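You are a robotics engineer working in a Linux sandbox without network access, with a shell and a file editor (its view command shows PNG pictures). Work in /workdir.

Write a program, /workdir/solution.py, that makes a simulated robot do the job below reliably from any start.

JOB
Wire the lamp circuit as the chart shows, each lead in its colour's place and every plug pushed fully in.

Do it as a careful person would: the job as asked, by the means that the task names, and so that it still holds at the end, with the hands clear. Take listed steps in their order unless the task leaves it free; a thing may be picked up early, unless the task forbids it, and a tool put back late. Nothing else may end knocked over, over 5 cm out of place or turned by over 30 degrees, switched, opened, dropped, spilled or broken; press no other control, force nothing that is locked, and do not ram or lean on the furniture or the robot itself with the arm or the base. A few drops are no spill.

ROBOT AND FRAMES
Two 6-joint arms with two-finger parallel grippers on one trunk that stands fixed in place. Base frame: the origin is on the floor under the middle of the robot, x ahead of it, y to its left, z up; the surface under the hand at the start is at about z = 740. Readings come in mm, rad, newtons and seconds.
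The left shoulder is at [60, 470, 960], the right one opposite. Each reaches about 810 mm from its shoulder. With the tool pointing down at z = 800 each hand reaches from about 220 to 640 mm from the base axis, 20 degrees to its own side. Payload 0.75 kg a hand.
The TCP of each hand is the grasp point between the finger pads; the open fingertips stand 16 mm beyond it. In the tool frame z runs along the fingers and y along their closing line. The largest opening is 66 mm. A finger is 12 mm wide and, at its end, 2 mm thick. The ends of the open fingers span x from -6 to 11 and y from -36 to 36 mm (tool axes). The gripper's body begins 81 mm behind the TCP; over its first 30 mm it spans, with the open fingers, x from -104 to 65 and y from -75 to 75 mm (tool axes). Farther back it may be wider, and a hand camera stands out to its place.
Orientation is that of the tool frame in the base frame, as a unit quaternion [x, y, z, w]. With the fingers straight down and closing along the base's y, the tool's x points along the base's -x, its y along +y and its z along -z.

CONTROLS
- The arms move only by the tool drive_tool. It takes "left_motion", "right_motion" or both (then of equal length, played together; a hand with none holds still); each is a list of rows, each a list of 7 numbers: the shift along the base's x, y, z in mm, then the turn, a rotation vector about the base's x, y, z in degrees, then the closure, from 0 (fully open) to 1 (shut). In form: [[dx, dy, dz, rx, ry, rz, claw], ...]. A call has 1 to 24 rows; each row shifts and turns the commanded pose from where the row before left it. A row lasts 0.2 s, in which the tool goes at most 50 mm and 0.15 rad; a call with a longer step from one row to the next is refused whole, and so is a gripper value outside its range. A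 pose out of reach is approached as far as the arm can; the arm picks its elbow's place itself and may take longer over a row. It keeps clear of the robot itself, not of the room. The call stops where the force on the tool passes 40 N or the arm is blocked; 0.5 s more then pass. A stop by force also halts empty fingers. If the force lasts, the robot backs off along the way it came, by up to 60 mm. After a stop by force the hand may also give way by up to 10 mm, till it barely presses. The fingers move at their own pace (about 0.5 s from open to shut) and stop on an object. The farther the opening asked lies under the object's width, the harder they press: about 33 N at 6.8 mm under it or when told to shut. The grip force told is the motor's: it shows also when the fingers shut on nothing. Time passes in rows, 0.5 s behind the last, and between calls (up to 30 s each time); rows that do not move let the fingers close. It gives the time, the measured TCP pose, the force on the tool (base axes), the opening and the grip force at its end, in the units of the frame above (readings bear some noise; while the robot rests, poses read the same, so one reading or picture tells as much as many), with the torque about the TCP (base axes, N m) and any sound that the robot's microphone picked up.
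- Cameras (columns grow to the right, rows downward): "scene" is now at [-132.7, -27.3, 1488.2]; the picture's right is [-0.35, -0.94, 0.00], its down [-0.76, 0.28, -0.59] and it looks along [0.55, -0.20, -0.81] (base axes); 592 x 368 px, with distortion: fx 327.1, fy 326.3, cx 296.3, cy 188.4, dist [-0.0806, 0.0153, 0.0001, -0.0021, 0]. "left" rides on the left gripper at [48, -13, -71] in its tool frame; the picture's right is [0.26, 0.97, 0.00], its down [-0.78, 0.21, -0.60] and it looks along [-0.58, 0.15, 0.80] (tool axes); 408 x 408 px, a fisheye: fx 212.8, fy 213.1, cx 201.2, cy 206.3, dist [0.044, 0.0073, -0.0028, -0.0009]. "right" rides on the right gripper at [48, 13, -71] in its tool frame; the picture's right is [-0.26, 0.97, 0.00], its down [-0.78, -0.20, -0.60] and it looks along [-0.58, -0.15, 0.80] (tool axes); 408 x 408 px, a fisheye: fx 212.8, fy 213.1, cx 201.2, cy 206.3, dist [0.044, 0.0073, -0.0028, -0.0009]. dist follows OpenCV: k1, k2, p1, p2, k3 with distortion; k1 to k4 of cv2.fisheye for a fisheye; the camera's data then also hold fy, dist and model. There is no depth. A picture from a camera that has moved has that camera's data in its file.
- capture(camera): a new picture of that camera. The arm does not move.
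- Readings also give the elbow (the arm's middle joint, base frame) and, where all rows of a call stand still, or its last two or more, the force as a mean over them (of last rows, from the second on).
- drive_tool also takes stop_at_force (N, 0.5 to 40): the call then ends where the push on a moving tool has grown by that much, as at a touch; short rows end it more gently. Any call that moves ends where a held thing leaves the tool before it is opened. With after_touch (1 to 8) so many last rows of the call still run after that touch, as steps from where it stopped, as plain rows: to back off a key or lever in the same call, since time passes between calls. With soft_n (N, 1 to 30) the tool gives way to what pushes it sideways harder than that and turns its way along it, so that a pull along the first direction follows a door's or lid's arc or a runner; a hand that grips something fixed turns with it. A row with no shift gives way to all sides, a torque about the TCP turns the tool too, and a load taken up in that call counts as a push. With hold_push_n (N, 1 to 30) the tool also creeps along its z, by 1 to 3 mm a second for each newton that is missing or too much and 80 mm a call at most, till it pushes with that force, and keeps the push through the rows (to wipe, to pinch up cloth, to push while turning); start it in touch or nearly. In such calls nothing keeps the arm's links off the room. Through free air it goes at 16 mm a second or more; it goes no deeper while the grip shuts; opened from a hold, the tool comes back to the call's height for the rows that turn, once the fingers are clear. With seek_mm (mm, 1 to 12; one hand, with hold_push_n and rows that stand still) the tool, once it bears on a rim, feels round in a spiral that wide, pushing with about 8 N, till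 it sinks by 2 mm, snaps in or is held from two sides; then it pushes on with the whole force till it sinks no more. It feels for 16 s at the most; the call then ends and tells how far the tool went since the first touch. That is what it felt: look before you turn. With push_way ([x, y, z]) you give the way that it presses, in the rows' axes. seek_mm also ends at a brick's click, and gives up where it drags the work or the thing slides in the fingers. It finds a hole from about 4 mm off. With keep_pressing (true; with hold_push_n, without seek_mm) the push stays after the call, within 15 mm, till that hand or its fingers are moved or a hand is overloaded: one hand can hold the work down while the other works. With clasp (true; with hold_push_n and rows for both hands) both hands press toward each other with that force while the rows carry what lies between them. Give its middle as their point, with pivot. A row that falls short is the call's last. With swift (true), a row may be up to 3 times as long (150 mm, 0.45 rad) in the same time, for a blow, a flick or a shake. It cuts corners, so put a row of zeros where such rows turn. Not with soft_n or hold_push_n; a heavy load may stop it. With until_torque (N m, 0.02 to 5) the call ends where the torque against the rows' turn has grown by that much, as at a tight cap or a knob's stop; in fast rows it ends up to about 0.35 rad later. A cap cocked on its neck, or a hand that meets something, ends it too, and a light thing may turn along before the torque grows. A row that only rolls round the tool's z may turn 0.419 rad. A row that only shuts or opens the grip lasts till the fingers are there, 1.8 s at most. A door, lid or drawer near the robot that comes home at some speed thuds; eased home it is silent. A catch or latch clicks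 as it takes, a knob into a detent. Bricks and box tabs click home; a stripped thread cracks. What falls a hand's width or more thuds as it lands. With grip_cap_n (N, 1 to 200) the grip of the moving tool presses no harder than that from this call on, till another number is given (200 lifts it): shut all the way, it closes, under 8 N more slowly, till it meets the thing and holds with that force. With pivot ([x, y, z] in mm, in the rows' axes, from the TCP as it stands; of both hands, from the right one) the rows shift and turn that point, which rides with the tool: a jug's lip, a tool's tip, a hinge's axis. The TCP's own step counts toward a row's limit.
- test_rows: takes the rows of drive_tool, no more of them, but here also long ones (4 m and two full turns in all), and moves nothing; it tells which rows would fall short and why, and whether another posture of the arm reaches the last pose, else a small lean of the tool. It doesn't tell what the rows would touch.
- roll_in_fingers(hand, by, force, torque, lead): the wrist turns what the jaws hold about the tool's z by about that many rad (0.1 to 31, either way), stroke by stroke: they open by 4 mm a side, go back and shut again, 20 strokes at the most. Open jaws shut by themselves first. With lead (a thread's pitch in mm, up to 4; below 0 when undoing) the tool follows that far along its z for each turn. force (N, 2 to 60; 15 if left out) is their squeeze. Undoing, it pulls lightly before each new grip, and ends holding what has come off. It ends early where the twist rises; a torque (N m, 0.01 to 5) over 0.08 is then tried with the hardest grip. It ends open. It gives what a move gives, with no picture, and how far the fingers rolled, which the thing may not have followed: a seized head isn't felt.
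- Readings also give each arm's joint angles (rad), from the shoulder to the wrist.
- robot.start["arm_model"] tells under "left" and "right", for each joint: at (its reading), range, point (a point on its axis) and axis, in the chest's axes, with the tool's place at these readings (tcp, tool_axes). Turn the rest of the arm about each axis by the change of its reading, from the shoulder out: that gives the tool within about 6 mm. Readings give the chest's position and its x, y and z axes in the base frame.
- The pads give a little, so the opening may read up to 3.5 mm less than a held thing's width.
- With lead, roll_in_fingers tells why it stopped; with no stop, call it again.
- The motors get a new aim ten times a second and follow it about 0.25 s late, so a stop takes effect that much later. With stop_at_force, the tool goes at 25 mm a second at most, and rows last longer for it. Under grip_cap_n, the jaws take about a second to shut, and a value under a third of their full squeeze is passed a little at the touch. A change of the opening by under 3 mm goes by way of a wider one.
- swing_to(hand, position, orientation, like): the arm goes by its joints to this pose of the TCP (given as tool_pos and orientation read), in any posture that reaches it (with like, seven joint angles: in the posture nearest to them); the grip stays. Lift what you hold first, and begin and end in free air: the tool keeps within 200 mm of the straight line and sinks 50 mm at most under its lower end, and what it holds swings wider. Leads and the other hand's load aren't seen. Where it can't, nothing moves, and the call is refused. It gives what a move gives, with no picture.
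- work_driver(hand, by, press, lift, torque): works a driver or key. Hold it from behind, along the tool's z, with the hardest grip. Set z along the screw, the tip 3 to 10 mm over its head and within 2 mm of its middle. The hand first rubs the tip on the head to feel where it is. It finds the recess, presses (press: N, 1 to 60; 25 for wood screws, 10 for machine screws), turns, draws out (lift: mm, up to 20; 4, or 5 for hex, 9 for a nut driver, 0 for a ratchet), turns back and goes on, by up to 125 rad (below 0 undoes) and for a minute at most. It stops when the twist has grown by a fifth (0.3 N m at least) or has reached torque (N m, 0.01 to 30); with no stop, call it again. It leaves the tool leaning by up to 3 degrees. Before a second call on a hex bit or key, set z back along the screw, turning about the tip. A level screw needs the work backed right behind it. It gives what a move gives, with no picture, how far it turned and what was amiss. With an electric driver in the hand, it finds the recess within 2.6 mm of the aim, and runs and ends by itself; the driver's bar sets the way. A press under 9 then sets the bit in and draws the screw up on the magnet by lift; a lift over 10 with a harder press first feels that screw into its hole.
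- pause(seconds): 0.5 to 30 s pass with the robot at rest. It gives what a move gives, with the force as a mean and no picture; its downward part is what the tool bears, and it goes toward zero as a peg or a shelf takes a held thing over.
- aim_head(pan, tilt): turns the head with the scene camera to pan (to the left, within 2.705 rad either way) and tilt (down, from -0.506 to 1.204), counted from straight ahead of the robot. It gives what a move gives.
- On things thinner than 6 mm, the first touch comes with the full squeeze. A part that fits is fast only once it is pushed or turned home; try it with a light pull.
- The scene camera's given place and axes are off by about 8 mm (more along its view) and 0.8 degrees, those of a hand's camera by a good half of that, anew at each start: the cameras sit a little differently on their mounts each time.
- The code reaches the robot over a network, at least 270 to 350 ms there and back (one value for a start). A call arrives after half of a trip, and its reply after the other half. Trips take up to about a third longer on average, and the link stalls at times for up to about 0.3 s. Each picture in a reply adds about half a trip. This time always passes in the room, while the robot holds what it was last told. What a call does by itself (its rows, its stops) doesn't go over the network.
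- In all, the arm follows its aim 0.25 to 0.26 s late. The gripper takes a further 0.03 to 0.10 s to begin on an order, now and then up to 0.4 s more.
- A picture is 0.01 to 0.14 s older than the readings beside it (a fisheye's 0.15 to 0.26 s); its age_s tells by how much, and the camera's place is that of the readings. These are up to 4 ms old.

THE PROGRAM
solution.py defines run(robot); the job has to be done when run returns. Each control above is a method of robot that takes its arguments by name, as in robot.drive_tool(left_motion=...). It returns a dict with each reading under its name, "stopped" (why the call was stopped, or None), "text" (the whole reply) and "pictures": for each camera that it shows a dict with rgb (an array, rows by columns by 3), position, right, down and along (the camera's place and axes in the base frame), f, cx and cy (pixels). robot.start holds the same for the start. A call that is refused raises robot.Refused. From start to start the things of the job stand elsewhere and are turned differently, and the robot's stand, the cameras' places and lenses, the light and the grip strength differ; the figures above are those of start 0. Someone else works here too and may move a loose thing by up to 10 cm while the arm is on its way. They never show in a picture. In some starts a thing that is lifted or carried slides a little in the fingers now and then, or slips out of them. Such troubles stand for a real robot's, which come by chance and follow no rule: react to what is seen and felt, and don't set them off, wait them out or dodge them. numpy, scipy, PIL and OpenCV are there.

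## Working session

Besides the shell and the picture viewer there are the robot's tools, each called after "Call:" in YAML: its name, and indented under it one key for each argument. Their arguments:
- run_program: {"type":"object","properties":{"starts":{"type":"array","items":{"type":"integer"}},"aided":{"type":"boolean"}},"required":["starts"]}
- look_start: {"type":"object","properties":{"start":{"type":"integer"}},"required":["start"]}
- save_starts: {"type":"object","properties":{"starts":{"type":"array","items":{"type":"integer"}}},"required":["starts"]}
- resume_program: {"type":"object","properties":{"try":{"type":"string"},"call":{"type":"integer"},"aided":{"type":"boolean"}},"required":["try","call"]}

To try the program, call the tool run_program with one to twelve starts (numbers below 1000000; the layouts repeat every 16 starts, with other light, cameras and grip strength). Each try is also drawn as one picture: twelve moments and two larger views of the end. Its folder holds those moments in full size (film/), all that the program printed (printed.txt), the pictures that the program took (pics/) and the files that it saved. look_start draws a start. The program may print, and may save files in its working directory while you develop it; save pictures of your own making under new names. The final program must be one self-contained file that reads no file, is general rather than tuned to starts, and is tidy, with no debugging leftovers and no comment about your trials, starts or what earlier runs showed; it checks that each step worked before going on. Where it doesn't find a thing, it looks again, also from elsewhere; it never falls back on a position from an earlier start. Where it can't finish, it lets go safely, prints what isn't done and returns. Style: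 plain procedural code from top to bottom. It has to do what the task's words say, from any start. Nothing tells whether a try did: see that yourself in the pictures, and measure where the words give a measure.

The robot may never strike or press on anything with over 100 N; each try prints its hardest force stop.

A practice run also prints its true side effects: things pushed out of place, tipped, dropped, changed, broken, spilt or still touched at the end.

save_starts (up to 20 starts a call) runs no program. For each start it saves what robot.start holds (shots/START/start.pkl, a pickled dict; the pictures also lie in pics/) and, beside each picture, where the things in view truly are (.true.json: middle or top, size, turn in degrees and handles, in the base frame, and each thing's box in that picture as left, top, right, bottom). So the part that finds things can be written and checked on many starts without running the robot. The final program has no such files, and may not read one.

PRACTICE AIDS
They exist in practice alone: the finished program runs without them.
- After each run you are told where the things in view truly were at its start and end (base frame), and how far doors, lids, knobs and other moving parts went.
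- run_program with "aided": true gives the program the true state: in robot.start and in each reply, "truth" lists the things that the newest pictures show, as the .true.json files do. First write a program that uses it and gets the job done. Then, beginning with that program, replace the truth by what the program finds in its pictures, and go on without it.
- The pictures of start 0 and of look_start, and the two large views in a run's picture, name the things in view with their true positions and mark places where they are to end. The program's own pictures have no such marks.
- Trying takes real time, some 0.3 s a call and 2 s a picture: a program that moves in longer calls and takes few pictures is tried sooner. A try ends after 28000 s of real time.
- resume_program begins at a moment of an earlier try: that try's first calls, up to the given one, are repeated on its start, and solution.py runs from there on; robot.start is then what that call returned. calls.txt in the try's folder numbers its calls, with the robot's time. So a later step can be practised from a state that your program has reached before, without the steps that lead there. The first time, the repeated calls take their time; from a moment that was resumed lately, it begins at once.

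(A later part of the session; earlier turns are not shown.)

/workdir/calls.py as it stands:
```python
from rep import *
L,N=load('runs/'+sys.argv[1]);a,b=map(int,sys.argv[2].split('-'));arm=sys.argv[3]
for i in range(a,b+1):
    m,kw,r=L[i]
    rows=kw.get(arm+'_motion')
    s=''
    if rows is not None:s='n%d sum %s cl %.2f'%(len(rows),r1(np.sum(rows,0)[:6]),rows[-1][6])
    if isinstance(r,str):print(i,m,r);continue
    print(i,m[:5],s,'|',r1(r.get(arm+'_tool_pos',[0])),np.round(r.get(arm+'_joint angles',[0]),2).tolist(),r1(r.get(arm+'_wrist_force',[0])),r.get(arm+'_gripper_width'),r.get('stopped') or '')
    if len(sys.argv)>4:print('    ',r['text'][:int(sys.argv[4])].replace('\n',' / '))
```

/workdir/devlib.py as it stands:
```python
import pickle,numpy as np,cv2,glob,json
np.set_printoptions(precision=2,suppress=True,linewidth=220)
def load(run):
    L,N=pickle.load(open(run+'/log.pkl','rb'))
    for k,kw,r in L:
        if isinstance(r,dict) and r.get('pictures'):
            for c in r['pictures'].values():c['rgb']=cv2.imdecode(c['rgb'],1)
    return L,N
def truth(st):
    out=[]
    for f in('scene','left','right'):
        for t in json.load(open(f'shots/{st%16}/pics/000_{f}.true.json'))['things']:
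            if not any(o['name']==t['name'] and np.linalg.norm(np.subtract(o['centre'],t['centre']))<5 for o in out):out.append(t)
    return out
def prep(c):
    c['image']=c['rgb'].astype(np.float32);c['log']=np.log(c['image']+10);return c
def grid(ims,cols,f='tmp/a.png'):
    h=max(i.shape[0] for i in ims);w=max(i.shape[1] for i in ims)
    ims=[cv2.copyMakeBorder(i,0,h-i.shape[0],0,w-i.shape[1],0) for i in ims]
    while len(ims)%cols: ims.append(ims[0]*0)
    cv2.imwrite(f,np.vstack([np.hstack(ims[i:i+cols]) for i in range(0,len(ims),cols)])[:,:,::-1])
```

Call:
run_program:
  starts: [210,211,213,216,218,219,220,221,222,223,228,247]

```text
start 210: the program ran to its end; ended at 548 s after 338 calls; force stops 0; side effects: none; picture: runs/031_start210/film.png
truly, at the start (base frame, mm): red test lead middle [399.0, 180.0, 743.0]; red banana plug middle [482.0, 253.0, 746.0], turned -94.0 degrees; red banana plug middle [469.0, 94.0, 746.0], turned -94.0 degrees; yellow test lead middle [360.0, 173.0, 742.0]; yellow banana plug middle [457.0, 311.0, 746.0], turned -84.0 degrees; yellow banana plug middle [484.0, 58.0, 746.0], turned -84.0 degrees; blue test lead middle [379.0, -108.0, 743.0]; blue banana plug middle [476.0, -54.0, 746.0], turned -107.0 degrees; blue banana plug middle [429.0, -207.0, 746.0], turned -107.0 degrees; black test lead middle [334.0, -122.0, 742.0]; black banana plug middle [443.0, 6.0, 746.0], turned -89.0 degrees; black banana plug middle [447.0, -248.0, 746.0], turned -89.0 degrees; switch box middle [591.0, 254.0, 780.0], turned -87.0 degrees; battery supply middle [600.0, 105.0, 795.0], turned -90.0 degrees; ammeter middle [600.0, -50.0, 802.0], turned -90.0 degrees; lamp box middle [592.0, -190.0, 800.0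], turned -91.0 degrees
truly, at the end (base frame, mm): red test lead middle [440.0, 176.0, 771.0]; red banana plug middle [520.0, 229.0, 782.0], turned -88.0 degrees; red banana plug middle [528.0, 129.0, 782.0], turned -90.0 degrees; yellow test lead middle [423.0, 121.0, 758.0]; yellow banana plug middle [518.0, 273.0, 782.0], turned -87.0 degrees; yellow banana plug middle [528.0, -26.0, 782.0], turned -90.0 degrees; blue test lead middle [441.0, -118.0, 770.0]; blue banana plug middle [528.0, -74.0, 782.0], turned -90.0 degrees; blue banana plug middle [520.0, -168.0, 782.0], turned -90.0 degrees; black test lead middle [424.0, -66.0, 756.0]; black banana plug middle [527.0, 81.0, 782.0], turned -90.0 degrees; black banana plug middle [521.0, -212.0, 782.0], turned -91.0 degrees; red t-shirt middle [606.0, -519.0, 774.0]; switch box middle [592.0, 254.0, 780.0], turned -88.0 degrees
cpu 83

start 211: the program ran to its end; ended at 559 s after 357 calls; force stops 0; side effects: none; picture: runs/031_start211/film.png
truly, at the start (base frame, mm): red test lead middle [278.0, 92.0, 743.0]; red banana plug middle [367.0, 158.0, 746.0], turned -100.0 degrees; red banana plug middle [340.0, 0.0, 746.0], turned -100.0 degrees; yellow test lead middle [253.0, 68.0, 742.0]; yellow banana plug middle [348.0, 207.0, 746.0], turned -83.0 degrees; yellow banana plug middle [378.0, -45.0, 746.0], turned -83.0 degrees; blue test lead middle [288.0, -233.0, 743.0]; blue banana plug middle [367.0, -155.0, 746.0], turned -91.0 degrees; blue banana plug middle [363.0, -315.0, 746.0], turned -91.0 degrees; black test lead middle [261.0, -259.0, 742.0]; black banana plug middle [362.0, -123.0, 746.0], turned -86.0 degrees; black banana plug middle [381.0, -377.0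, 746.0], turned -86.0 degrees; switch box middle [496.0, 155.0, 780.0], turned -92.0 degrees; battery supply middle [500.0, 5.0, 795.0], turned -90.0 degrees; ammeter middle [493.0, -151.0, 802.0], turned -94.0 degrees; lamp box middle [500.0, -292.0, 800.0], turned -90.0 degrees
truly, at the end (base frame, mm): red test lead middle [343.0, 82.0, 771.0]; red banana plug middle [425.0, 134.0, 782.0], turned -92.0 degrees; red banana plug middle [427.0, 29.0, 782.0], turned -90.0 degrees; yellow test lead middle [330.0, 28.0, 755.0]; yellow banana plug middle [426.0, 178.0, 782.0], turned -91.0 degrees; yellow banana plug middle [428.0, -129.0, 782.0], turned -91.0 degrees; blue test lead middle [344.0, -223.0, 773.0]; blue banana plug middle [428.0, -177.0, 782.0], turned -90.0 degrees; blue banana plug middle [428.0, -270.0, 782.0], turned -90.0 degrees; black test lead middle [329.0, -167.0, 756.0]; black banana plug middle [428.0, -19.0, 782.0], turned -90.0 degrees; black banana plug middle [428.0, -314.0, 782.0], turned -90.0 degrees; lamp box middle [501.0, -292.0, 800.0], turned -90.0 degrees; red t-shirt middle [506.0, -619.0, 774.0]; ammeter middle [501.0, -153.0, 802.0], turned -90.0 degrees; switch box middle [499.0, 155.0, 780.0], turned -91.0 degrees
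cpu 90

start 213: the program ran to its end; ended at 505 s after 308 calls; force stops 0; side effects: none; picture: runs/031_start213/film.png
truly, at the start (base frame, mm): red test lead middle [318.0, 212.0, 743.0]; red banana plug middle [396.0, 291.0, 746.0], turned -90.0 degrees; red banana plug middle [395.0, 131.0, 746.0], turned -90.0 degrees; yellow test lead middle [314.0, 215.0, 742.0]; yellow banana plug middle [417.0, 349.0, 746.0], turned -86.0 degrees; yellow banana plug middle [433.0, 95.0, 746.0], turned -86.0 degrees; blue test lead middle [333.0, -104.0, 743.0]; blue banana plug middle [393.0, -11.0, 746.0], turned -79.0 degrees; blue banana plug middle [424.0, -168.0, 746.0], turned -79.0 degrees; black test lead middle [274.0, -81.0, 742.0]; black banana plug middle [402.0, 28.0, 746.0], turned -98.0 degrees; black banana plug middle [365.0, -223.0, 746.0], turned -98.0 degrees; lamp box middle [537.0, -135.0, 800.0], turned -89.0 degrees; ammeter middle [550.0, 0.0, 802.0], turned -90.0 degrees; battery supply middle [550.0, 155.0, 795.0], turned -90.0 degrees; switch box middle [539.0, 297.0, 780.0], turned -89.0 degrees
truly, at the end (base frame, mm): red test lead middle [394.0, 228.0, 770.0]; red banana plug middle [478.0, 278.0, 782.0], turned -90.0 degrees; red banana plug middle [477.0, 179.0, 782.0], turned -90.0 degrees; yellow test lead middle [379.0, 176.0, 755.0]; yellow banana plug middle [478.0, 322.0, 782.0], turned -90.0 degrees; yellow banana plug middle [478.0, 24.0, 782.0], turned -90.0 degrees; blue test lead middle [390.0, -72.0, 771.0]; blue banana plug middle [478.0, -24.0, 782.0], turned -90.0 degrees; blue banana plug middle [467.0, -122.0, 782.0], turned -85.0 degrees; black test lead middle [375.0, -20.0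, 759.0]; black banana plug middle [477.0, 131.0, 782.0], turned -90.0 degrees; black banana plug middle [470.0, -166.0, 782.0], turned -86.0 degrees; red t-shirt middle [556.0, -469.0, 774.0]; switch box middle [551.0, 300.0, 780.0], turned -90.0 degrees
cpu 91

start 216: the program ran to its end; ended at 490 s after 306 calls; force stops 1, the hardest at 40 N; side effects: none; picture: runs/031_start216/film.png
truly, at the start (base frame, mm): red test lead middle [351.0, 202.0, 743.0]; red banana plug middle [411.0, 295.0, 746.0], turned -79.0 degrees; red banana plug middle [442.0, 138.0, 746.0], turned -79.0 degrees; yellow test lead middle [327.0, 188.0, 742.0]; yellow banana plug middle [410.0, 335.0, 746.0], turned -78.0 degrees; yellow banana plug middle [462.0, 86.0, 746.0], turned -78.0 degrees; blue test lead middle [368.0, -74.0, 743.0]; blue banana plug middle [455.0, -5.0, 746.0], turned -97.0 degrees; blue banana plug middle [434.0, -163.0, 746.0], turned -97.0 degrees; black test lead middle [314.0, -99.0, 742.0]; black banana plug middle [413.0, 38.0, 746.0], turned -85.0 degrees; black banana plug middle [436.0, -215.0, 746.0], turned -85.0 degrees; ammeter middle [588.0, 0.0, 802.0], turned -91.0 degrees; lamp box middle [600.0, -142.0, 800.0], turned -90.0 degrees; switch box middle [596.0, 297.0, 780.0], turned -85.0 degrees; battery supply middle [600.0, 155.0, 795.0], turned -90.0 degrees
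truly, at the end (base frame, mm): red test lead middle [444.0, 230.0, 771.0]; red banana plug middle [528.0, 280.0, 782.0], turned -90.0 degrees; red banana plug middle [526.0, 179.0, 782.0], turned -90.0 degrees; yellow test lead middle [429.0, 172.0, 755.0]; yellow banana plug middle [527.0, 324.0, 782.0], turned -90.0 degrees; yellow banana plug middle [527.0, 21.0, 782.0], turned -90.0 degrees; blue test lead middle [444.0, -71.0, 771.0]; blue banana plug middle [528.0, -26.0, 782.0], turned -90.0 degrees; blue banana plug middle [527.0, -120.0, 782.0], turned -89.0 degrees; black test lead middle [428.0, -15.0, 756.0]; black banana plug middle [527.0, 131.0, 782.0], turned -90.0 degrees; black banana plug middle [528.0, -164.0, 782.0], turned -90.0 degrees; red t-shirt middle [606.0, -469.0, 774.0]; switch box middle [600.0, 302.0, 780.0], turned -90.0 degrees
cpu 86

start 218: the program ran to its end; ended at 571 s after 374 calls; force stops 0; side effects: none; picture: runs/031_start218/film.png
truly, at the start (base frame, mm): red test lead middle [381.0, 106.0, 743.0]; red banana plug middle [445.0, 196.0, 746.0], turned -81.0 degrees; red banana plug middle [469.0, 38.0, 746.0], turned -81.0 degrees; yellow test lead middle [348.0, 106.0, 742.0]; yellow banana plug middle [456.0, 235.0, 746.0], turned -89.0 degrees; yellow banana plug middle [463.0, -19.0, 746.0], turned -89.0 degrees; blue test lead middle [355.0, -171.0, 743.0]; blue banana plug middle [447.0, -110.0, 746.0], turned -103.0 degrees; blue banana plug middle [412.0, -266.0, 746.0], turned -103.0 degrees; black test lead middle [348.0, -189.0, 742.0]; black banana plug middle [467.0, -69.0, 746.0], turned -94.0 degrees; black banana plug middle [450.0, -322.0, 746.0], turned -94.0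 degrees; battery supply middle [600.0, 55.0, 795.0], turned -90.0 degrees; switch box middle [597.0, 201.0, 780.0], turned -92.0 degrees; ammeter middle [585.0, -93.0, 802.0], turned -90.0 degrees
truly, at the end (base frame, mm): red test lead middle [443.0, 131.0, 771.0]; red banana plug middle [524.0, 182.0, 782.0], turned -93.0 degrees; red banana plug middle [528.0, 79.0, 782.0], turned -90.0 degrees; yellow test lead middle [421.0, 81.0, 755.0]; yellow banana plug middle [527.0, 226.0, 782.0], turned -92.0 degrees; yellow banana plug middle [513.0, -70.0, 782.0], turned -89.0 degrees; blue test lead middle [438.0, -172.0, 771.0]; blue banana plug middle [514.0, -119.0, 782.0], turned -89.0 degrees; blue banana plug middle [528.0, -220.0, 782.0], turned -90.0 degrees; black test lead middle [426.0, -115.0, 760.0]; black banana plug middle [527.0, 31.0, 782.0], turned -90.0 degrees; black banana plug middle [528.0, -264.0, 782.0], turned -90.0 degrees; red t-shirt middle [606.0, -569.0, 774.0]; lamp box middle [601.0, -242.0, 800.0], turned -90.0 degrees
cpu 93

start 219: the program ran to its end; ended at 535 s after 326 calls; force stops 0; side effects: none; picture: runs/031_start219/film.png
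truly, at the start (base frame, mm): red test lead middle [288.0, 239.0, 743.0]; red banana plug middle [360.0, 323.0, 746.0], turned -87.0 degrees; red banana plug middle [368.0, 163.0, 746.0], turned -87.0 degrees; yellow test lead middle [238.0, 261.0, 742.0]; yellow banana plug middle [360.0, 378.0, 746.0], turned -95.0 degrees; yellow banana plug middle [339.0, 125.0, 746.0], turned -95.0 degrees; blue test lead middle [237.0, 4.0, 743.0]; blue banana plug middle [314.0, 78.0, 746.0], turned -94.0 degrees; blue banana plug middle [314.0, -80.0, 746.0], turned -94.0 degrees; black test lead middle [255.0, -78.0, 743.0]; black banana plug middle [382.0, 34.0, 746.0], turned -97.0 degrees; black banana plug middle [350.0, -219.0, 746.0], turned -97.0 degrees; ammeter middle [499.0, -4.0, 802.0], turned -89.0 degrees; lamp box middle [496.0, -154.0, 800.0], turned -96.0 degrees; battery supply middle [490.0, 162.0, 795.0], turned -87.0 degrees; switch box middle [489.0, 302.0, 780.0], turned -86.0 degrees
truly, at the end (base frame, mm): red test lead middle [338.0, 232.0, 772.0]; red banana plug middle [427.0, 284.0, 782.0], turned -90.0 degrees; red banana plug middle [416.0, 181.0, 782.0], turned -87.0 degrees; yellow test lead middle [331.0, 175.0, 756.0]; yellow banana plug middle [428.0, 328.0, 782.0], turned -90.0 degrees; yellow banana plug middle [428.0, 21.0, 782.0], turned -90.0 degrees; blue test lead middle [346.0, -66.0, 766.0]; blue banana plug middle [428.0, -27.0, 782.0], turned -90.0 degrees; blue banana plug middle [426.0, -125.0, 782.0], turned -95.0 degrees; black test lead middle [327.0, -29.0, 758.0]; black banana plug middle [419.0, 134.0, 782.0], turned -87.0 degrees; black banana plug middle [421.0, -169.0, 782.0], turned -95.0 degrees; red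 t-shirt middle [506.0, -469.0, 774.0]; switch box middle [500.0, 306.0, 780.0], turned -90.0 degrees; battery supply middle [490.0, 162.0, 795.0], turned -87.0 degrees; lamp box middle [496.0, -154.0, 800.0], turned -96.0 degrees
cpu 80

start 220: the program ran to its end; ended at 793 s after 534 calls; force stops 0; side effects: none; picture: runs/031_start220/film.png
truly, at the start (base frame, mm): red test lead middle [301.0, 260.0, 743.0]; red banana plug middle [374.0, 343.0, 746.0], turned -87.0 degrees; red banana plug middle [382.0, 183.0, 746.0], turned -87.0 degrees; yellow test lead middle [283.0, 249.0, 742.0]; yellow banana plug middle [391.0, 379.0, 746.0], turned -88.0 degrees; yellow banana plug middle [398.0, 125.0, 746.0], turned -88.0 degrees; blue test lead middle [327.0, -14.0, 743.0]; blue banana plug middle [392.0, 57.0, 746.0], turned -99.0 degrees; blue banana plug middle [417.0, -85.0, 746.0], turned -86.0 degrees; black test lead middle [305.0, -41.0, 742.0]; black banana plug middle [411.0, 93.0, 746.0], turned -82.0 degrees; black banana plug middle [425.0, -161.0, 746.0], turned -90.0 degrees; ammeter middle [549.0, 46.0, 802.0], turned -91.0 degrees; lamp box middle [536.0, -93.0, 800.0], turned -88.0 degrees; switch box middle [543.0, 345.0, 780.0], turned -86.0 degrees; battery supply middle [550.0, 205.0, 795.0], turned -90.0 degrees
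truly, at the end (base frame, mm): red test lead middle [394.0, 280.0, 771.0]; red banana plug middle [477.0, 329.0, 782.0], turned -91.0 degrees; red banana plug middle [477.0, 229.0, 782.0], turned -90.0 degrees; yellow test lead middle [379.0, 223.0, 757.0]; yellow banana plug middle [477.0, 373.0, 782.0], turned -90.0 degrees; yellow banana plug middle [478.0, 69.0, 782.0], turned -90.0 degrees; blue test lead middle [395.0, -27.0, 771.0]; blue banana plug middle [478.0, 21.0, 782.0], turned -90.0 degrees; blue banana plug middle [478.0, -76.0, 782.0], turned -89.0 degrees; black test lead middle [381.0, 30.0, 755.0]; black banana plug middle [477.0, 181.0, 782.0], turned -90.0 degrees; black banana plug middle [478.0, -120.0, 782.0], turned -90.0 degrees; red t-shirt middle [556.0, -419.0, 774.0]; switch box middle [550.0, 350.0, 780.0], turned -91.0 degrees; battery supply middle [550.0, 205.0, 795.0], turned -90.0 degrees
cpu 121

start 221: the program ran to its end; ended at 528 s after 322 calls; force stops 0; side effects: none; picture: runs/031_start221/film.png
truly, at the start (base frame, mm): red test lead middle [266.0, 144.0, 743.0]; red banana plug middle [371.0, 181.0, 746.0], turned -117.0 degrees; red banana plug middle [298.0, 38.0, 746.0], turned -117.0 degrees; yellow test lead middle [229.0, 120.0, 742.0]; yellow banana plug middle [337.0, 249.0, 746.0], turned -89.0 degrees; yellow banana plug middle [342.0, -5.0, 746.0], turned -89.0 degrees; blue test lead middle [294.0, -186.0, 743.0]; blue banana plug middle [353.0, -93.0, 746.0], turned -79.0 degrees; blue banana plug middle [385.0, -249.0, 746.0], turned -79.0 degrees; black test lead middle [263.0, -148.0, 742.0]; black banana plug middle [394.0, -41.0, 746.0], turned -100.0 degrees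; black banana plug middle [350.0, -292.0, 746.0], turned -100.0 degrees; ammeter middle [500.0, -100.0, 802.0], turned -90.0 degrees; battery supply middle [500.0, 55.0, 795.0], turned -90.0 degrees; lamp box middle [500.0, -242.0, 800.0], turned -90.0 degrees; switch box middle [486.0, 192.0, 780.0], turned -92.0 degrees
truly, at the end (base frame, mm): red test lead middle [342.0, 132.0, 772.0]; red banana plug middle [421.0, 181.0, 782.0], turned -96.0 degrees; red banana plug middle [427.0, 79.0, 782.0], turned -90.0 degrees; yellow test lead middle [329.0, 76.0, 756.0]; yellow banana plug middle [425.0, 224.0, 782.0], turned -95.0 degrees; yellow banana plug middle [427.0, -77.0, 782.0], turned -90.0 degrees; blue test lead middle [344.0, -172.0, 772.0]; blue banana plug middle [428.0, -124.0, 782.0], turned -90.0 degrees; blue banana plug middle [428.0, -220.0, 782.0], turned -90.0 degrees; black test lead middle [329.0, -117.0, 755.0]; black banana plug middle [428.0, 31.0, 782.0], turned -90.0 degrees; black banana plug middle [428.0, -264.0, 782.0], turned -90.0 degrees; red t-shirt middle [506.0, -569.0, 774.0]; lamp box middle [501.0, -242.0, 800.0], turned -90.0 degrees; switch box middle [496.0, 195.0, 780.0], turned -96.0 degrees
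cpu 86

start 222: the program ran to its end; ended at 494 s after 318 calls; force stops 0; side effects: none; picture: runs/031_start222/film.png
truly, at the start (base frame, mm): red test lead middle [318.0, 22.0, 745.0]; red banana plug middle [325.0, 124.0, 746.0], turned -54.0 degrees; red banana plug middle [429.0, 22.0, 746.0], turned -45.0 degrees; yellow test lead middle [323.0, 97.0, 742.0]; yellow banana plug middle [436.0, 221.0, 746.0], turned -91.0 degrees; yellow banana plug middle [430.0, -33.0, 746.0], turned -91.0 degrees; blue test lead middle [312.0, -244.0, 743.0]; blue banana plug middle [382.0, -162.0, 746.0], turned -85.0 degrees; blue banana plug middle [396.0, -321.0, 746.0], turned -85.0 degrees; black test lead middle [250.0, -161.0, 742.0]; black banana plug middle [400.0, -84.0, 746.0], turned -112.0 degrees; black banana plug middle [306.0, -320.0, 746.0], turned -112.0 degrees; battery supply middle [550.0, 5.0, 795.0], turned -90.0 degrees; switch box middle [550.0, 147.0, 780.0], turned -90.0 degrees; ammeter middle [546.0, -147.0, 802.0], turned -88.0 degrees; lamp box middle [550.0, -292.0, 800.0], turned -90.0 degrees
truly, at the end (base frame, mm): red test lead middle [394.0, 76.0, 771.0]; red banana plug middle [478.0, 125.0, 782.0], turned -90.0 degrees; red banana plug middle [477.0, 29.0, 782.0], turned -90.0 degrees; yellow test lead middle [377.0, 24.0, 756.0]; yellow banana plug middle [478.0, 169.0, 782.0], turned -90.0 degrees; yellow banana plug middle [478.0, -122.0, 782.0], turned -90.0 degrees; blue test lead middle [394.0, -213.0, 773.0]; blue banana plug middle [478.0, -170.0, 782.0], turned -90.0 degrees; blue banana plug middle [478.0, -270.0, 782.0], turned -90.0 degrees; black test lead middle [378.0, -167.0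, 755.0]; black banana plug middle [477.0, -19.0, 782.0], turned -90.0 degrees; black banana plug middle [478.0, -314.0, 782.0], turned -90.0 degrees; lamp box middle [551.0, -292.0, 800.0], turned -90.0 degrees; red t-shirt middle [556.0, -619.0, 774.0]; ammeter middle [551.0, -146.0, 802.0], turned -90.0 degrees; switch box middle [551.0, 147.0, 780.0], turned -90.0 degrees
cpu 83

start 223: the program ran to its end; ended at 522 s after 321 calls; force stops 0; side effects: none; picture: runs/031_start223/film.png
truly, at the start (base frame, mm): red test lead middle [257.0, 80.0, 743.0]; red banana plug middle [356.0, 129.0, 746.0], turned -110.0 degrees; red banana plug middle [302.0, -22.0, 746.0], turned -110.0 degrees; yellow test lead middle [222.0, 82.0, 742.0]; yellow banana plug middle [357.0, 184.0, 746.0], turned -101.0 degrees; yellow banana plug middle [306.0, -65.0, 746.0], turned -101.0 degrees; blue test lead middle [280.0, -242.0, 743.0]; blue banana plug middle [361.0, -167.0, 746.0], turned -94.0 degrees; blue banana plug middle [351.0, -327.0, 746.0], turned -94.0 degrees; black test lead middle [210.0, -236.0, 742.0]; black banana plug middle [334.0, -121.0, 746.0], turned -96.0 degrees; black banana plug middle [307.0, -374.0, 746.0], turned -96.0 degrees; battery supply middle [500.0, 5.0, 795.0], turned -90.0 degrees; ammeter middle [493.0, -148.0, 802.0], turned -96.0 degrees; switch box middle [500.0, 147.0, 780.0], turned -90.0 degrees; lamp box middle [494.0, -299.0, 800.0], turned -96.0 degrees
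truly, at the end (base frame, mm): red test lead middle [344.0, 77.0, 770.0]; red banana plug middle [427.0, 126.0, 782.0], turned -91.0 degrees; red banana plug middle [428.0, 29.0, 782.0], turned -90.0 degrees; yellow test lead middle [322.0, 31.0, 755.0]; yellow banana plug middle [428.0, 169.0, 782.0], turned -90.0 degrees; yellow banana plug middle [423.0, -118.0, 782.0], turned -95.0 degrees; blue test lead middle [340.0, -214.0, 771.0]; blue banana plug middle [418.0, -166.0, 782.0], turned -96.0 degrees; blue banana plug middle [426.0, -272.0, 782.0], turned -94.0 degrees; black test lead middle [325.0, -165.0, 758.0]; black banana plug middle [427.0, -19.0, 782.0], turned -90.0 degrees; black banana plug middle [423.0, -316.0, 782.0], turned -95.0 degrees; lamp box middle [497.0, -300.0, 800.0], turned -95.0 degrees; red t-shirt middle [506.0, -619.0, 774.0]; ammeter middle [493.0, -149.0, 802.0], turned -95.0 degrees; switch box middle [501.0, 147.0, 780.0], turned -90.0 degrees
cpu 89

start 228: the program ran to its end; ended at 574 s after 370 calls; force stops 0; side effects: none; picture: runs/031_start228/film.png
truly, at the start (base frame, mm): red test lead middle [311.0, 145.0, 743.0]; red banana plug middle [396.0, 217.0, 746.0], turned -96.0 degrees; red banana plug middle [378.0, 57.0, 746.0], turned -96.0 degrees; yellow test lead middle [278.0, 135.0, 742.0]; yellow banana plug middle [380.0, 270.0, 746.0], turned -86.0 degrees; yellow banana plug middle [398.0, 16.0, 746.0], turned -86.0 degrees; blue test lead middle [301.0, -168.0, 743.0]; blue banana plug middle [354.0, -71.0, 746.0], turned -75.0 degrees; blue banana plug middle [396.0, -226.0, 746.0], turned -75.0 degrees; black test lead middle [234.0, -164.0, 742.0]; black banana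 plug middle [336.0, -29.0, 746.0], turned -86.0 degrees; black banana plug middle [353.0, -283.0, 746.0], turned -86.0 degrees; switch box middle [543.0, 197.0, 780.0], turned -92.0 degrees; battery supply middle [548.0, 53.0, 795.0], turned -92.0 degrees; ammeter middle [548.0, -103.0, 802.0], turned -89.0 degrees; lamp box middle [550.0, -242.0, 800.0], turned -90.0 degrees
truly, at the end (base frame, mm): red test lead middle [394.0, 128.0, 770.0]; red banana plug middle [478.0, 176.0, 782.0], turned -90.0 degrees; red banana plug middle [476.0, 78.0, 782.0], turned -91.0 degrees; yellow test lead middle [379.0, 70.0, 755.0]; yellow banana plug middle [478.0, 220.0, 782.0], turned -90.0 degrees; yellow banana plug middle [477.0, -80.0, 782.0], turned -90.0 degrees; blue test lead middle [394.0, -172.0, 772.0]; blue banana plug middle [478.0, -128.0, 782.0], turned -90.0 degrees; blue banana plug middle [478.0, -220.0, 782.0], turned -90.0 degrees; black test lead middle [377.0, -116.0, 756.0]; black banana plug middle [475.0, 31.0, 782.0], turned -91.0 degrees; black banana plug middle [478.0, -264.0, 782.0], turned -90.0 degrees; red t-shirt middle [556.0, -569.0, 774.0]; lamp box middle [551.0, -242.0, 800.0], turned -90.0 degrees; switch box middle [551.0, 198.0, 780.0], turned -90.0 degrees
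cpu 90

start 247: the program ran to its end; ended at 575 s after 362 calls; force stops 0; side effects: none; picture: runs/031_start247/film.png
truly, at the start (base frame, mm): red test lead middle [303.0, 95.0, 743.0]; red banana plug middle [382.0, 173.0, 746.0], turned -92.0 degrees; red banana plug middle [378.0, 13.0, 746.0], turned -92.0 degrees; yellow test lead middle [270.0, 102.0, 742.0]; yellow banana plug middle [386.0, 225.0, 746.0], turned -92.0 degrees; yellow banana plug middle [377.0, -29.0, 746.0], turned -92.0 degrees; blue test lead middle [207.0, -214.0, 745.0]; blue banana plug middle [283.0, -132.0, 746.0], turned -88.0 degrees; blue banana plug middle [284.0, -292.0, 746.0], turned -88.0 degrees; black test lead middle [252.0, -201.0, 742.0]; black banana plug middle [365.0, -76.0, 746.0], turned -91.0 degrees; black banana plug middle [360.0, -330.0, 746.0], turned -91.0 degrees; switch box middle [487.0, 150.0, 780.0], turned -90.0 degrees; battery supply middle [500.0, 5.0, 795.0], turned -90.0 degrees; ammeter middle [500.0, -150.0, 802.0], turned -90.0 degrees; lamp box middle [500.0, -292.0, 800.0], turned -90.0 degrees
truly, at the end (base frame, mm): red test lead middle [343.0, 82.0, 771.0]; red banana plug middle [424.0, 134.0, 782.0], turned -94.0 degrees; red banana plug middle [428.0, 29.0, 782.0], turned -90.0 degrees; yellow test lead middle [329.0, 27.0, 757.0]; yellow banana plug middle [426.0, 178.0, 782.0], turned -93.0 degrees; yellow banana plug middle [428.0, -126.0, 782.0], turned -90.0 degrees; blue test lead middle [344.0, -221.0, 771.0]; blue banana plug middle [428.0, -174.0, 782.0], turned -90.0 degrees; blue banana plug middle [428.0, -271.0, 782.0], turned -89.0 degrees; black test lead middle [329.0, -166.0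, 755.0]; black banana plug middle [428.0, -19.0, 782.0], turned -90.0 degrees; black banana plug middle [428.0, -314.0, 782.0], turned -90.0 degrees; lamp box middle [500.0, -292.0, 800.0], turned -90.0 degrees; red t-shirt middle [506.0, -619.0, 774.0]; switch box middle [498.0, 151.0, 780.0], turned -93.0 degrees; ammeter middle [500.0, -150.0, 802.0], turned -90.0 degrees
cpu 87
```

```bash
cd /workdir; cp -r parts parts_031; cp sol.py sol_031.py; python3 res.py $(ls runs | grep ^031); grep -H "Not done" runs/031*/printed.txt; cat res.py
```

```text
031_start210 339 mv9 snaps 8  0:36 red01l in | 1:72 red10l in | 2:105 blu21r in | 3:138 blu30r in | 4:170 yel00l in | 5:202 bla31r in | 6:234 bla11l* moved | 7:251 yel20l in | 8:287 bla11l in(2) [overlaid] 
031_start211 358 mv8 snaps 8  0:34 red01l in | 1:66 red10l in | 2:99 blu21r in+ | 3:143 blu30r in | 4:176 yel00l in | 5:209 bla31r no way | 6:214 bla31r no way | 7:219 bla31r* moved | 8:235 bla31r no way | 9:240 bla31r in | 10:273 yel20r* moved | 11:291 bla11r in | 12:325 yel20r in 
031_start213 309 mv9 snaps 8  0:34 red01l in | 1:68 red10l in | 2:103 blu21r in | 3:137 blu30r in | 4:169 yel00l in | 5:206 bla31r in | 6:239 bla11l in | 7:273 yel20l in 
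031_start216 307 mv10 snaps 8  0:30 red01l in | 1:64 red10l in | 2:96 blu21r in | 3:132 blu30r in | 4:164 yel00l in | 5:203 bla11l in | 6:236 yel20l in | 7:272 bla31r in [dropped@281] 
031_start218 375 mv7 snaps 8  0:34 red01l in | 1:71 red10l in(4) | 2:166 blu21r in | 3:199 blu30r in | 4:232 yel00l in | 5:272 bla11r in | 6:306 yel20r in | 7:340 bla31r in 
031_start219 327 mv13 snaps 8  0:36 red01l in | 1:69 red10l in | 2:102 blu21l in | 3:135 blu30r in | 4:169 yel00l in | 5:210 bla31r in | 6:242 bla11l* moved | 7:260 yel20l in | 8:293 bla11l in 
031_start220 535 mv11 snaps 8  0:32 red01l in | 1:66 red10l in | 2:99 blu21l in(2)+ | 3:159 blu30r in | 4:193 yel00l in(2)+ | 5:262 bla31r in | 6:294 yel20l* moved | 7:312 bla11l in(3) | 8:379 yel20l missed(3) [retaken@393] [retaken@435] | 9:456 yel20l in(2)++ 
031_start221 323 mv5 snaps 8  0:34 red01l in | 1:70 red10l in | 2:102 blu21r in | 3:134 blu30r in | 4:169 yel00l in | 5:206 bla31r in | 6:239 yel20r* moved | 7:257 bla11l in | 8:289 yel20r in 
031_start222 319 mv6 snaps 8  0:34 red01l in | 1:67 red10l in | 2:100 blu21r in | 3:133 blu30r in | 4:170 yel00l in | 5:205 bla31r in+ | 6:247 yel20r in | 7:285 bla11r in 
031_start223 322 mv6 snaps 8  0:34 red01l in | 1:70 red10l in | 2:102 blu21r in | 3:135 blu30r in | 4:167 yel00l in | 5:204 bla31r in | 6:237 yel20r* moved | 7:255 bla11r in | 8:288 yel20r in 
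031_start228 371 mv12 snaps 8  0:36 red01l in+ | 1:85 red10l in | 2:122 blu21r in(2) | 3:175 blu30r in | 4:212 yel00l in | 5:246 bla31r in | 6:281 yel20r in(2) | 7:333 bla11l in [overlaid] 
031_start247 363 mv12 snaps 8  0:34 red01l in | 1:67 red10l in | 2:102 blu21r moved | 3:119 blu21r in | 4:154 blu30r in | 5:186 yel00l in(2) | 6:242 yel20r in | 7:275 bla11r in(2) | 8:327 bla31r in 
from rep import *
for run in sys.argv[1:]:
    try:L,N=pickle.load(open('runs/'+run+'/log.pkl','rb'))
    except Exception as e:print(run,e);continue
    n=-1;out=[];mv=0;x=''
    for i,t,k in N:
        if t=='plan':n+=1;p=(n,i,k['colour'],k['socket']);pk=0;arm='-';seat=0;asd='*'*k['aside']
        if t=='aim':arm=k['arm'][0]
        if t=='poke':pk+=1
        if t=='survey':mv=max(mv,np.linalg.norm(k['moved'],axis=1).max())
        if t=='seat':seat+=1
        if t in('dropped','refused','retaken'):x+=' [%s@%d]'%(t,i)
        if t=='shut' and k.get('overlaid'):x+=' [overlaid]'
        if t=='result':
            tt=truetip(L,i,*p[2:]);g='' if tt is None or k['result'] not in('in','short','back','back?') or 16.5-tt[0][0]<1.1 else ' gap%.0f'%(16.5-tt[0][0])
            out.append('%d:%d %s%d%d%s%s %s%s%s%s%s'%(p[0],p[1],p[2][:3],*p[3],arm,asd,k['result'],'(%d)'%pk if pk>1 else '','+'*seat,g,x));x=''
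    print(run,len(L),'mv%.0f'%mv,'snaps',sum('heard' in r and 'snap' in r['heard'] for m,kw,r in L if isinstance(r,dict)),{r['heard'] for m,kw,r in L if isinstance(r,dict) and 'heard' in r}-{'snap'} or '',' | '.join(out),x)
```

View /workdir/runs/031_start220/film.png

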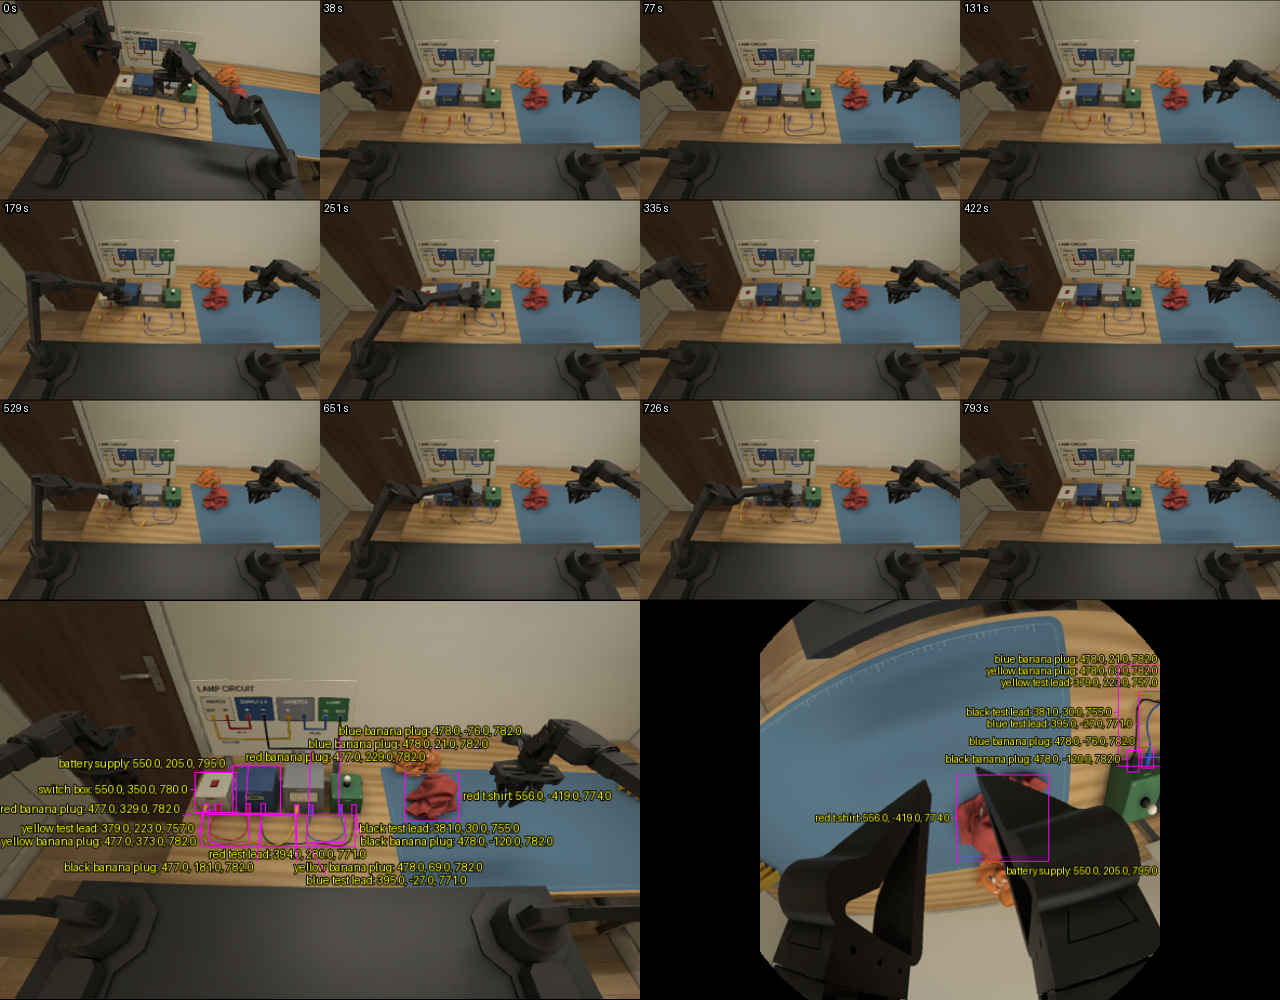

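```bash
cd /workdir; python3 calls.py 031_start216 272-284 right; python3 rep.py 031_start216 7 | head -30; python3 rep.py 031_start211 5 6 7 8 9 | head -60
```

```text
272 captu  | [0] [0] [0] None 
273 drive n15 sum [124.1, 256.3, -200.3, -7.8, -21.4, -49.5] cl 0.62 | [422.0, -202.8, 810.9] [0.81, 0.58, 0.0, 1.65, -0.48, 1.01, 1.94] [-2.9, -3.5, 0.8] 24.8 
274 captu  | [0] [0] [0] None 
275 drive n3 sum [7.8, 0.5, -23.5, 0.0, 0.0, 0.0] cl 0.62 | [427.7, -201.0, 787.1] [0.8, 0.64, 0.0, 1.63, -0.49, 0.98, 1.95] [-4.0, -3.1, 2.0] 24.8 
276 drive n2 sum [3.3, -2.7, -12.7, 0.0, 0.0, 0.0] cl 0.62 | [431.1, -203.2, 775.7] [0.79, 0.67, 0.0, 1.62, -0.5, 0.95, 1.96] [-4.0, -3.8, 2.5] 24.8 
277 captu  | [0] [0] [0] None 
278 drive n1 sum [2.1, -3.0, -9.8, 0.0, 0.0, 0.0] cl 0.62 | [433.7, -205.1, 766.8] [0.79, 0.69, 0.0, 1.62, -0.51, 0.93, 1.97] [-2.8, -2.1, 2.6] 24.8 
279 drive n1 sum [0.6, -1.7, -7.9, 0.0, 0.0, 0.0] cl 0.62 | [434.7, -205.7, 760.4] [0.78, 0.7, 0.0, 1.62, -0.52, 0.91, 1.98] [-3.2, -1.7, 5.9] 25.2 
280 drive n1 sum [0.0, -0.1, -2.5, 0.0, 0.0, 0.0] cl 0.62 | [434.9, -205.6, 760.4] [0.78, 0.7, 0.0, 1.62, -0.52, 0.91, 1.98] [-4.8, -2.0, 8.6] 25.3 
281 drive n4 sum [0, 0, 0, 0, 0, 0] cl 1.00 | [432.7, -207.9, 760.4] [0.78, 0.7, 0.0, 1.63, -0.51, 0.92, 1.98] [-2.0, -0.8, 2.8] 10.9 stopped in row 1 (right hand): the force on the tool passed its limit at 40 N (the readings are from after the stop); the commanded pose is now the measured one
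282 drive n4 sum [0, 0, 0, 0, 0, 0] cl 1.00 | [432.7, -207.9, 760.4] [0.78, 0.7, 0.0, 1.63, -0.51, 0.92, 1.98] [-0.2, 0.0, 1.9] 11.0 
283 drive n13 sum [5.4, 61.8, 49.3, 0.2, 0.4, 50.8] cl 1.00 | [439.5, -142.1, 813.9] [0.81, 0.56, 0.0, 1.67, -0.41, 0.69, 1.07] [0.3, 1.1, 2.1] 11.0 
284 captu  | [0] [0] [0] None 
== 7 272 black (3, 1) False [433.5, -212.1, 746.0, -50.0]
 aim right ((20, np.float64(36.0)), None)
  look 274 [(3, 1)] [544.9, -161.4] 
 hover [437.6, -207.9, 743.7, -47.5] [0.0, 0.0, 0.0, 0.0]
 way right (20, np.float64(36.0)) None
 down [-1.6, -0.9, -0.2] [-1.1, -0.9, -2.3] [-4.0, -3.1, 2.0]
 down [-0.2, 0.1, 1.5] [-0.9, -1.0, -2.3] [-4.0, -3.8, 2.5]
  look 277 [] [544.9, -161.4] 
 fit 0.85 [438.3, -209.2, 743.3, -47.2] [0.0, 0.0, 0.0, 0.0]
 down [-0.1, 1.1, 1.6] [-0.9, -1.2, -2.6] [-2.8, -2.1, 2.6]
 down [-0.3, 1.4, 2.2] [-0.8, -1.3, -2.8] [-3.2, -1.7, 5.9]
 down [-0.3, 1.7, 2.2] [0.0, 0.0, 0.0] [-4.8, -2.0, 8.6]
  dropped 281 {'arm': 'right', 'stopped': 'stopped in row 1 (right hand): the force on the tool passed its limit at 40 N (the readings are from after the stop); the commanded pose is now the measured one', 'lag': [-0.01, 0.03, -0.03, 0.01, -0.02, -0.0]}
 shut 11.0 [-29.0, 0.0, 25.1]
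  look 284 [(3, 1)] [544.9, -161.4] 
 held 0.73 [-0.5, -0.1, 0.1] [-0.2, -0.5, 0.2]
  stage 284 {'askew': 0.43, 'step': 4.0, 'seen': True}
 run 50 [-2.8, -4.2, -3.3] [-4.8, -4.6, 0.8] 
 run 35 [-0.1, 1.5, -1.1] [-6.0, -5.3, 2.2] 
  look 287 [(3, 1)] [544.9, -161.6] 
 held 0.80 [0.3, -0.3, 0.8] [0.1, -1.6, -0.3]
 run 24 [-0.1, 0.7, 0.1] [-6.3, -5.2, 0.4] 
  look 289 [(3, 1)] [544.7, -161.6] 
 held 0.71 [-0.0, -0.1, -0.3] [-0.1, 0.4, -0.1]
 run 14 [-0.3, 0.4, 0.1] [-5.5, -4.0, 1.4] 
  look 291 [(3, 1)] [544.7, -161.8] 
 held 0.69 [0.4, -0.1, 0.2] [0.2, -0.9, 0.0]
 run 8 [-0.6, 0.9, -0.2] [-5.7, -4.2, 1.6] 
  look 293 [(3, 1)] [544.7, -161.8] 
 held 0.64 [-0.1, 0.2, 0.7] [0.1, -0.5, 0.2]
== 5 209 black (3, 1) False [388.5, -379.8, 746.0, 0.0]
 aim right ((10, np.float64(42.0)), None)
  look 211 [] [441.7, -314.2] 
 hover None []
  result 211 {'result': 'no way'}
 survey 214 [-3.0, -0.9, -6.6, -1.2, 3.0, 2.1, 3.4, 0.9]
== 6 214 black (3, 1) False [388.5, -379.8, 746.0, 0.0]
 aim right ((10, np.float64(42.0)), None)
  look 216 [] [441.7, -314.2] 
 hover [424.0, -549.6, 747.1, 73.7] [0.5410000085830688, 0.4690000116825104, 0.5199999809265137, 0.4580000042915344]
  result 216 {'result': 'no way'}
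 survey 219 [-3.0, -0.9, -6.6, -1.2, 3.0, 2.1, 3.4, 0.9]
== 7 219 black (3, 1) True [388.5, -379.8, 746.0, 0.0]
 aim right ((5, np.float64(36.0)), [380.5, -315.8, 746.0, 0.0])
  look 221 [] [441.7, -314.2] 
 hover [383.3, -376.9, 743.2, 4.5] [0.0, 0.0, 0.0, 0.0]
 way right (5, np.float64(36.0)) [383.3, -320.9, 746.0, 0.0]
 down [-1.6, -0.3, 0.2] [-0.4, 0.4, -5.2] [-2.0, -1.5, 1.7]
 down [-3.9, -0.3, -0.7] [-0.5, 0.9, -5.1] [-4.7, -2.7, 3.1]
  look 224 [] [441.7, -314.2] 
 fit 0.78 [383.9, -377.2, 743.1, 4.3] [0.0, 0.0, 0.0, 0.0]
 down [-2.1, 0.8, -0.7] [-0.5, 0.9, -4.7] [-4.9, -1.0, 2.7]
 down [-1.6, 1.1, 1.0] [-0.5, 0.9, -4.6] [-7.9, -0.9, 8.7]
 shut 11.2 [-36.6, 0.0, 13.2]
  lay 229 {'e': [-0.37, -1.04, 6.73], 'f': [-4.4, -2.8, 1.0], 'width': 11.2}
  lay 230 {'e': [0.14, -0.18, 0.27], 'f': [-3.2, -2.2, 3.0], 'width': 11.2}
  lay 230 {'e': [0.14, -0.18, 0.27], 'f': [-3.2, -2.2, 3.0], 'width': 11.2}
  result 232 {'result': 'moved'}
 survey 235 [-3.0, -0.9, -6.6, -1.2, 3.0, 2.1, 3.4, 0.9]
== 8 235 black (3, 1) False [387.0, -322.8, 746.0, 10.0]
 aim right ((10, np.float64(42.0)), None)
  look 237 [(3, 1)] [441.7, -313.7] 
 hover None []
  result 237 {'result': 'no way'}
 survey 240 [-3.0, -0.7, -6.6, -1.0, 3.0, 2.3, 3.4, 0.7]
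== 9 240 black (3, 1) False [387.0, -322.4, 746.0, 10.0]
 aim right ((10, np.float64(42.0)), None)
  look 242 [(3, 1)] [441.7, -313.7] 
 hover [382.0, -319.9, 743.2, 15.1] [0.0, 0.0, 0.0, 0.0]
 way right (10, np.float64(42.0)) None
 down [0.1, -0.7, 0.7] [-0.2, 0.1, -5.3] [2.2, 0.4, 3.0]
 down [-4.1, -1.1, -2.0] [-0.5, 0.6, -5.3] [-2.8, -2.2, 2.7]
  look 245 [(3, 1)] [441.1, -313.8] 
 fit 0.84 [382.8, -320.0, 743.1, 14.9] [0.0, 0.0, 0.0, 0.0]
 down [-4.2, 0.1, -1.7] [-0.8, 1.0, -4.8] [-4.0, -2.8, 2.7]
 down [-3.2, 0.6, 0.5] [-0.8, 0.9, -4.7] [-9.9, -5.0, 13.5]
 down [-3.2, 0.6, 0.6] [0.0, 0.0, 0.0] [-7.5, -4.1, 6.4]
 shut 11.2 [-42.9, 0.0, 17.3]
  look 251 [(3, 1)] [441.2, -313.8] 
 held 0.84 [-0.8, -0.1, -0.7] [0.2, -2.0, 0.5]
  stage 251 {'askew': 2.52, 'step': 2.0, 'seen': True}
 run 50 [-7.4, -2.9, -4.1] [-5.2, -2.5, 0.6] 
 run 35 [-0.6, -0.6, -0.1] [-5.0, -2.2, 1.7] 
  look 254 [(3, 1)] [440.6, -313.9] 
 held 0.87 [0.1, 0.1, 0.0] [-0.0, -0.2, 0.2]
 run 24 [-0.1, -0.7, -0.6] [-5.5, -1.1, 1.3] 
  look 256 [(3, 1)] [440.6, -314.0] 
 held 0.78 [-0.0, 0.1, -0.6] [-0.1, 1.0, -0.0]
 run 14 [-0.7, -0.1, 0.4] [-5.1, -2.3, 1.2] 
  look 258 [(3, 1)] [440.5, -314.0] 
```

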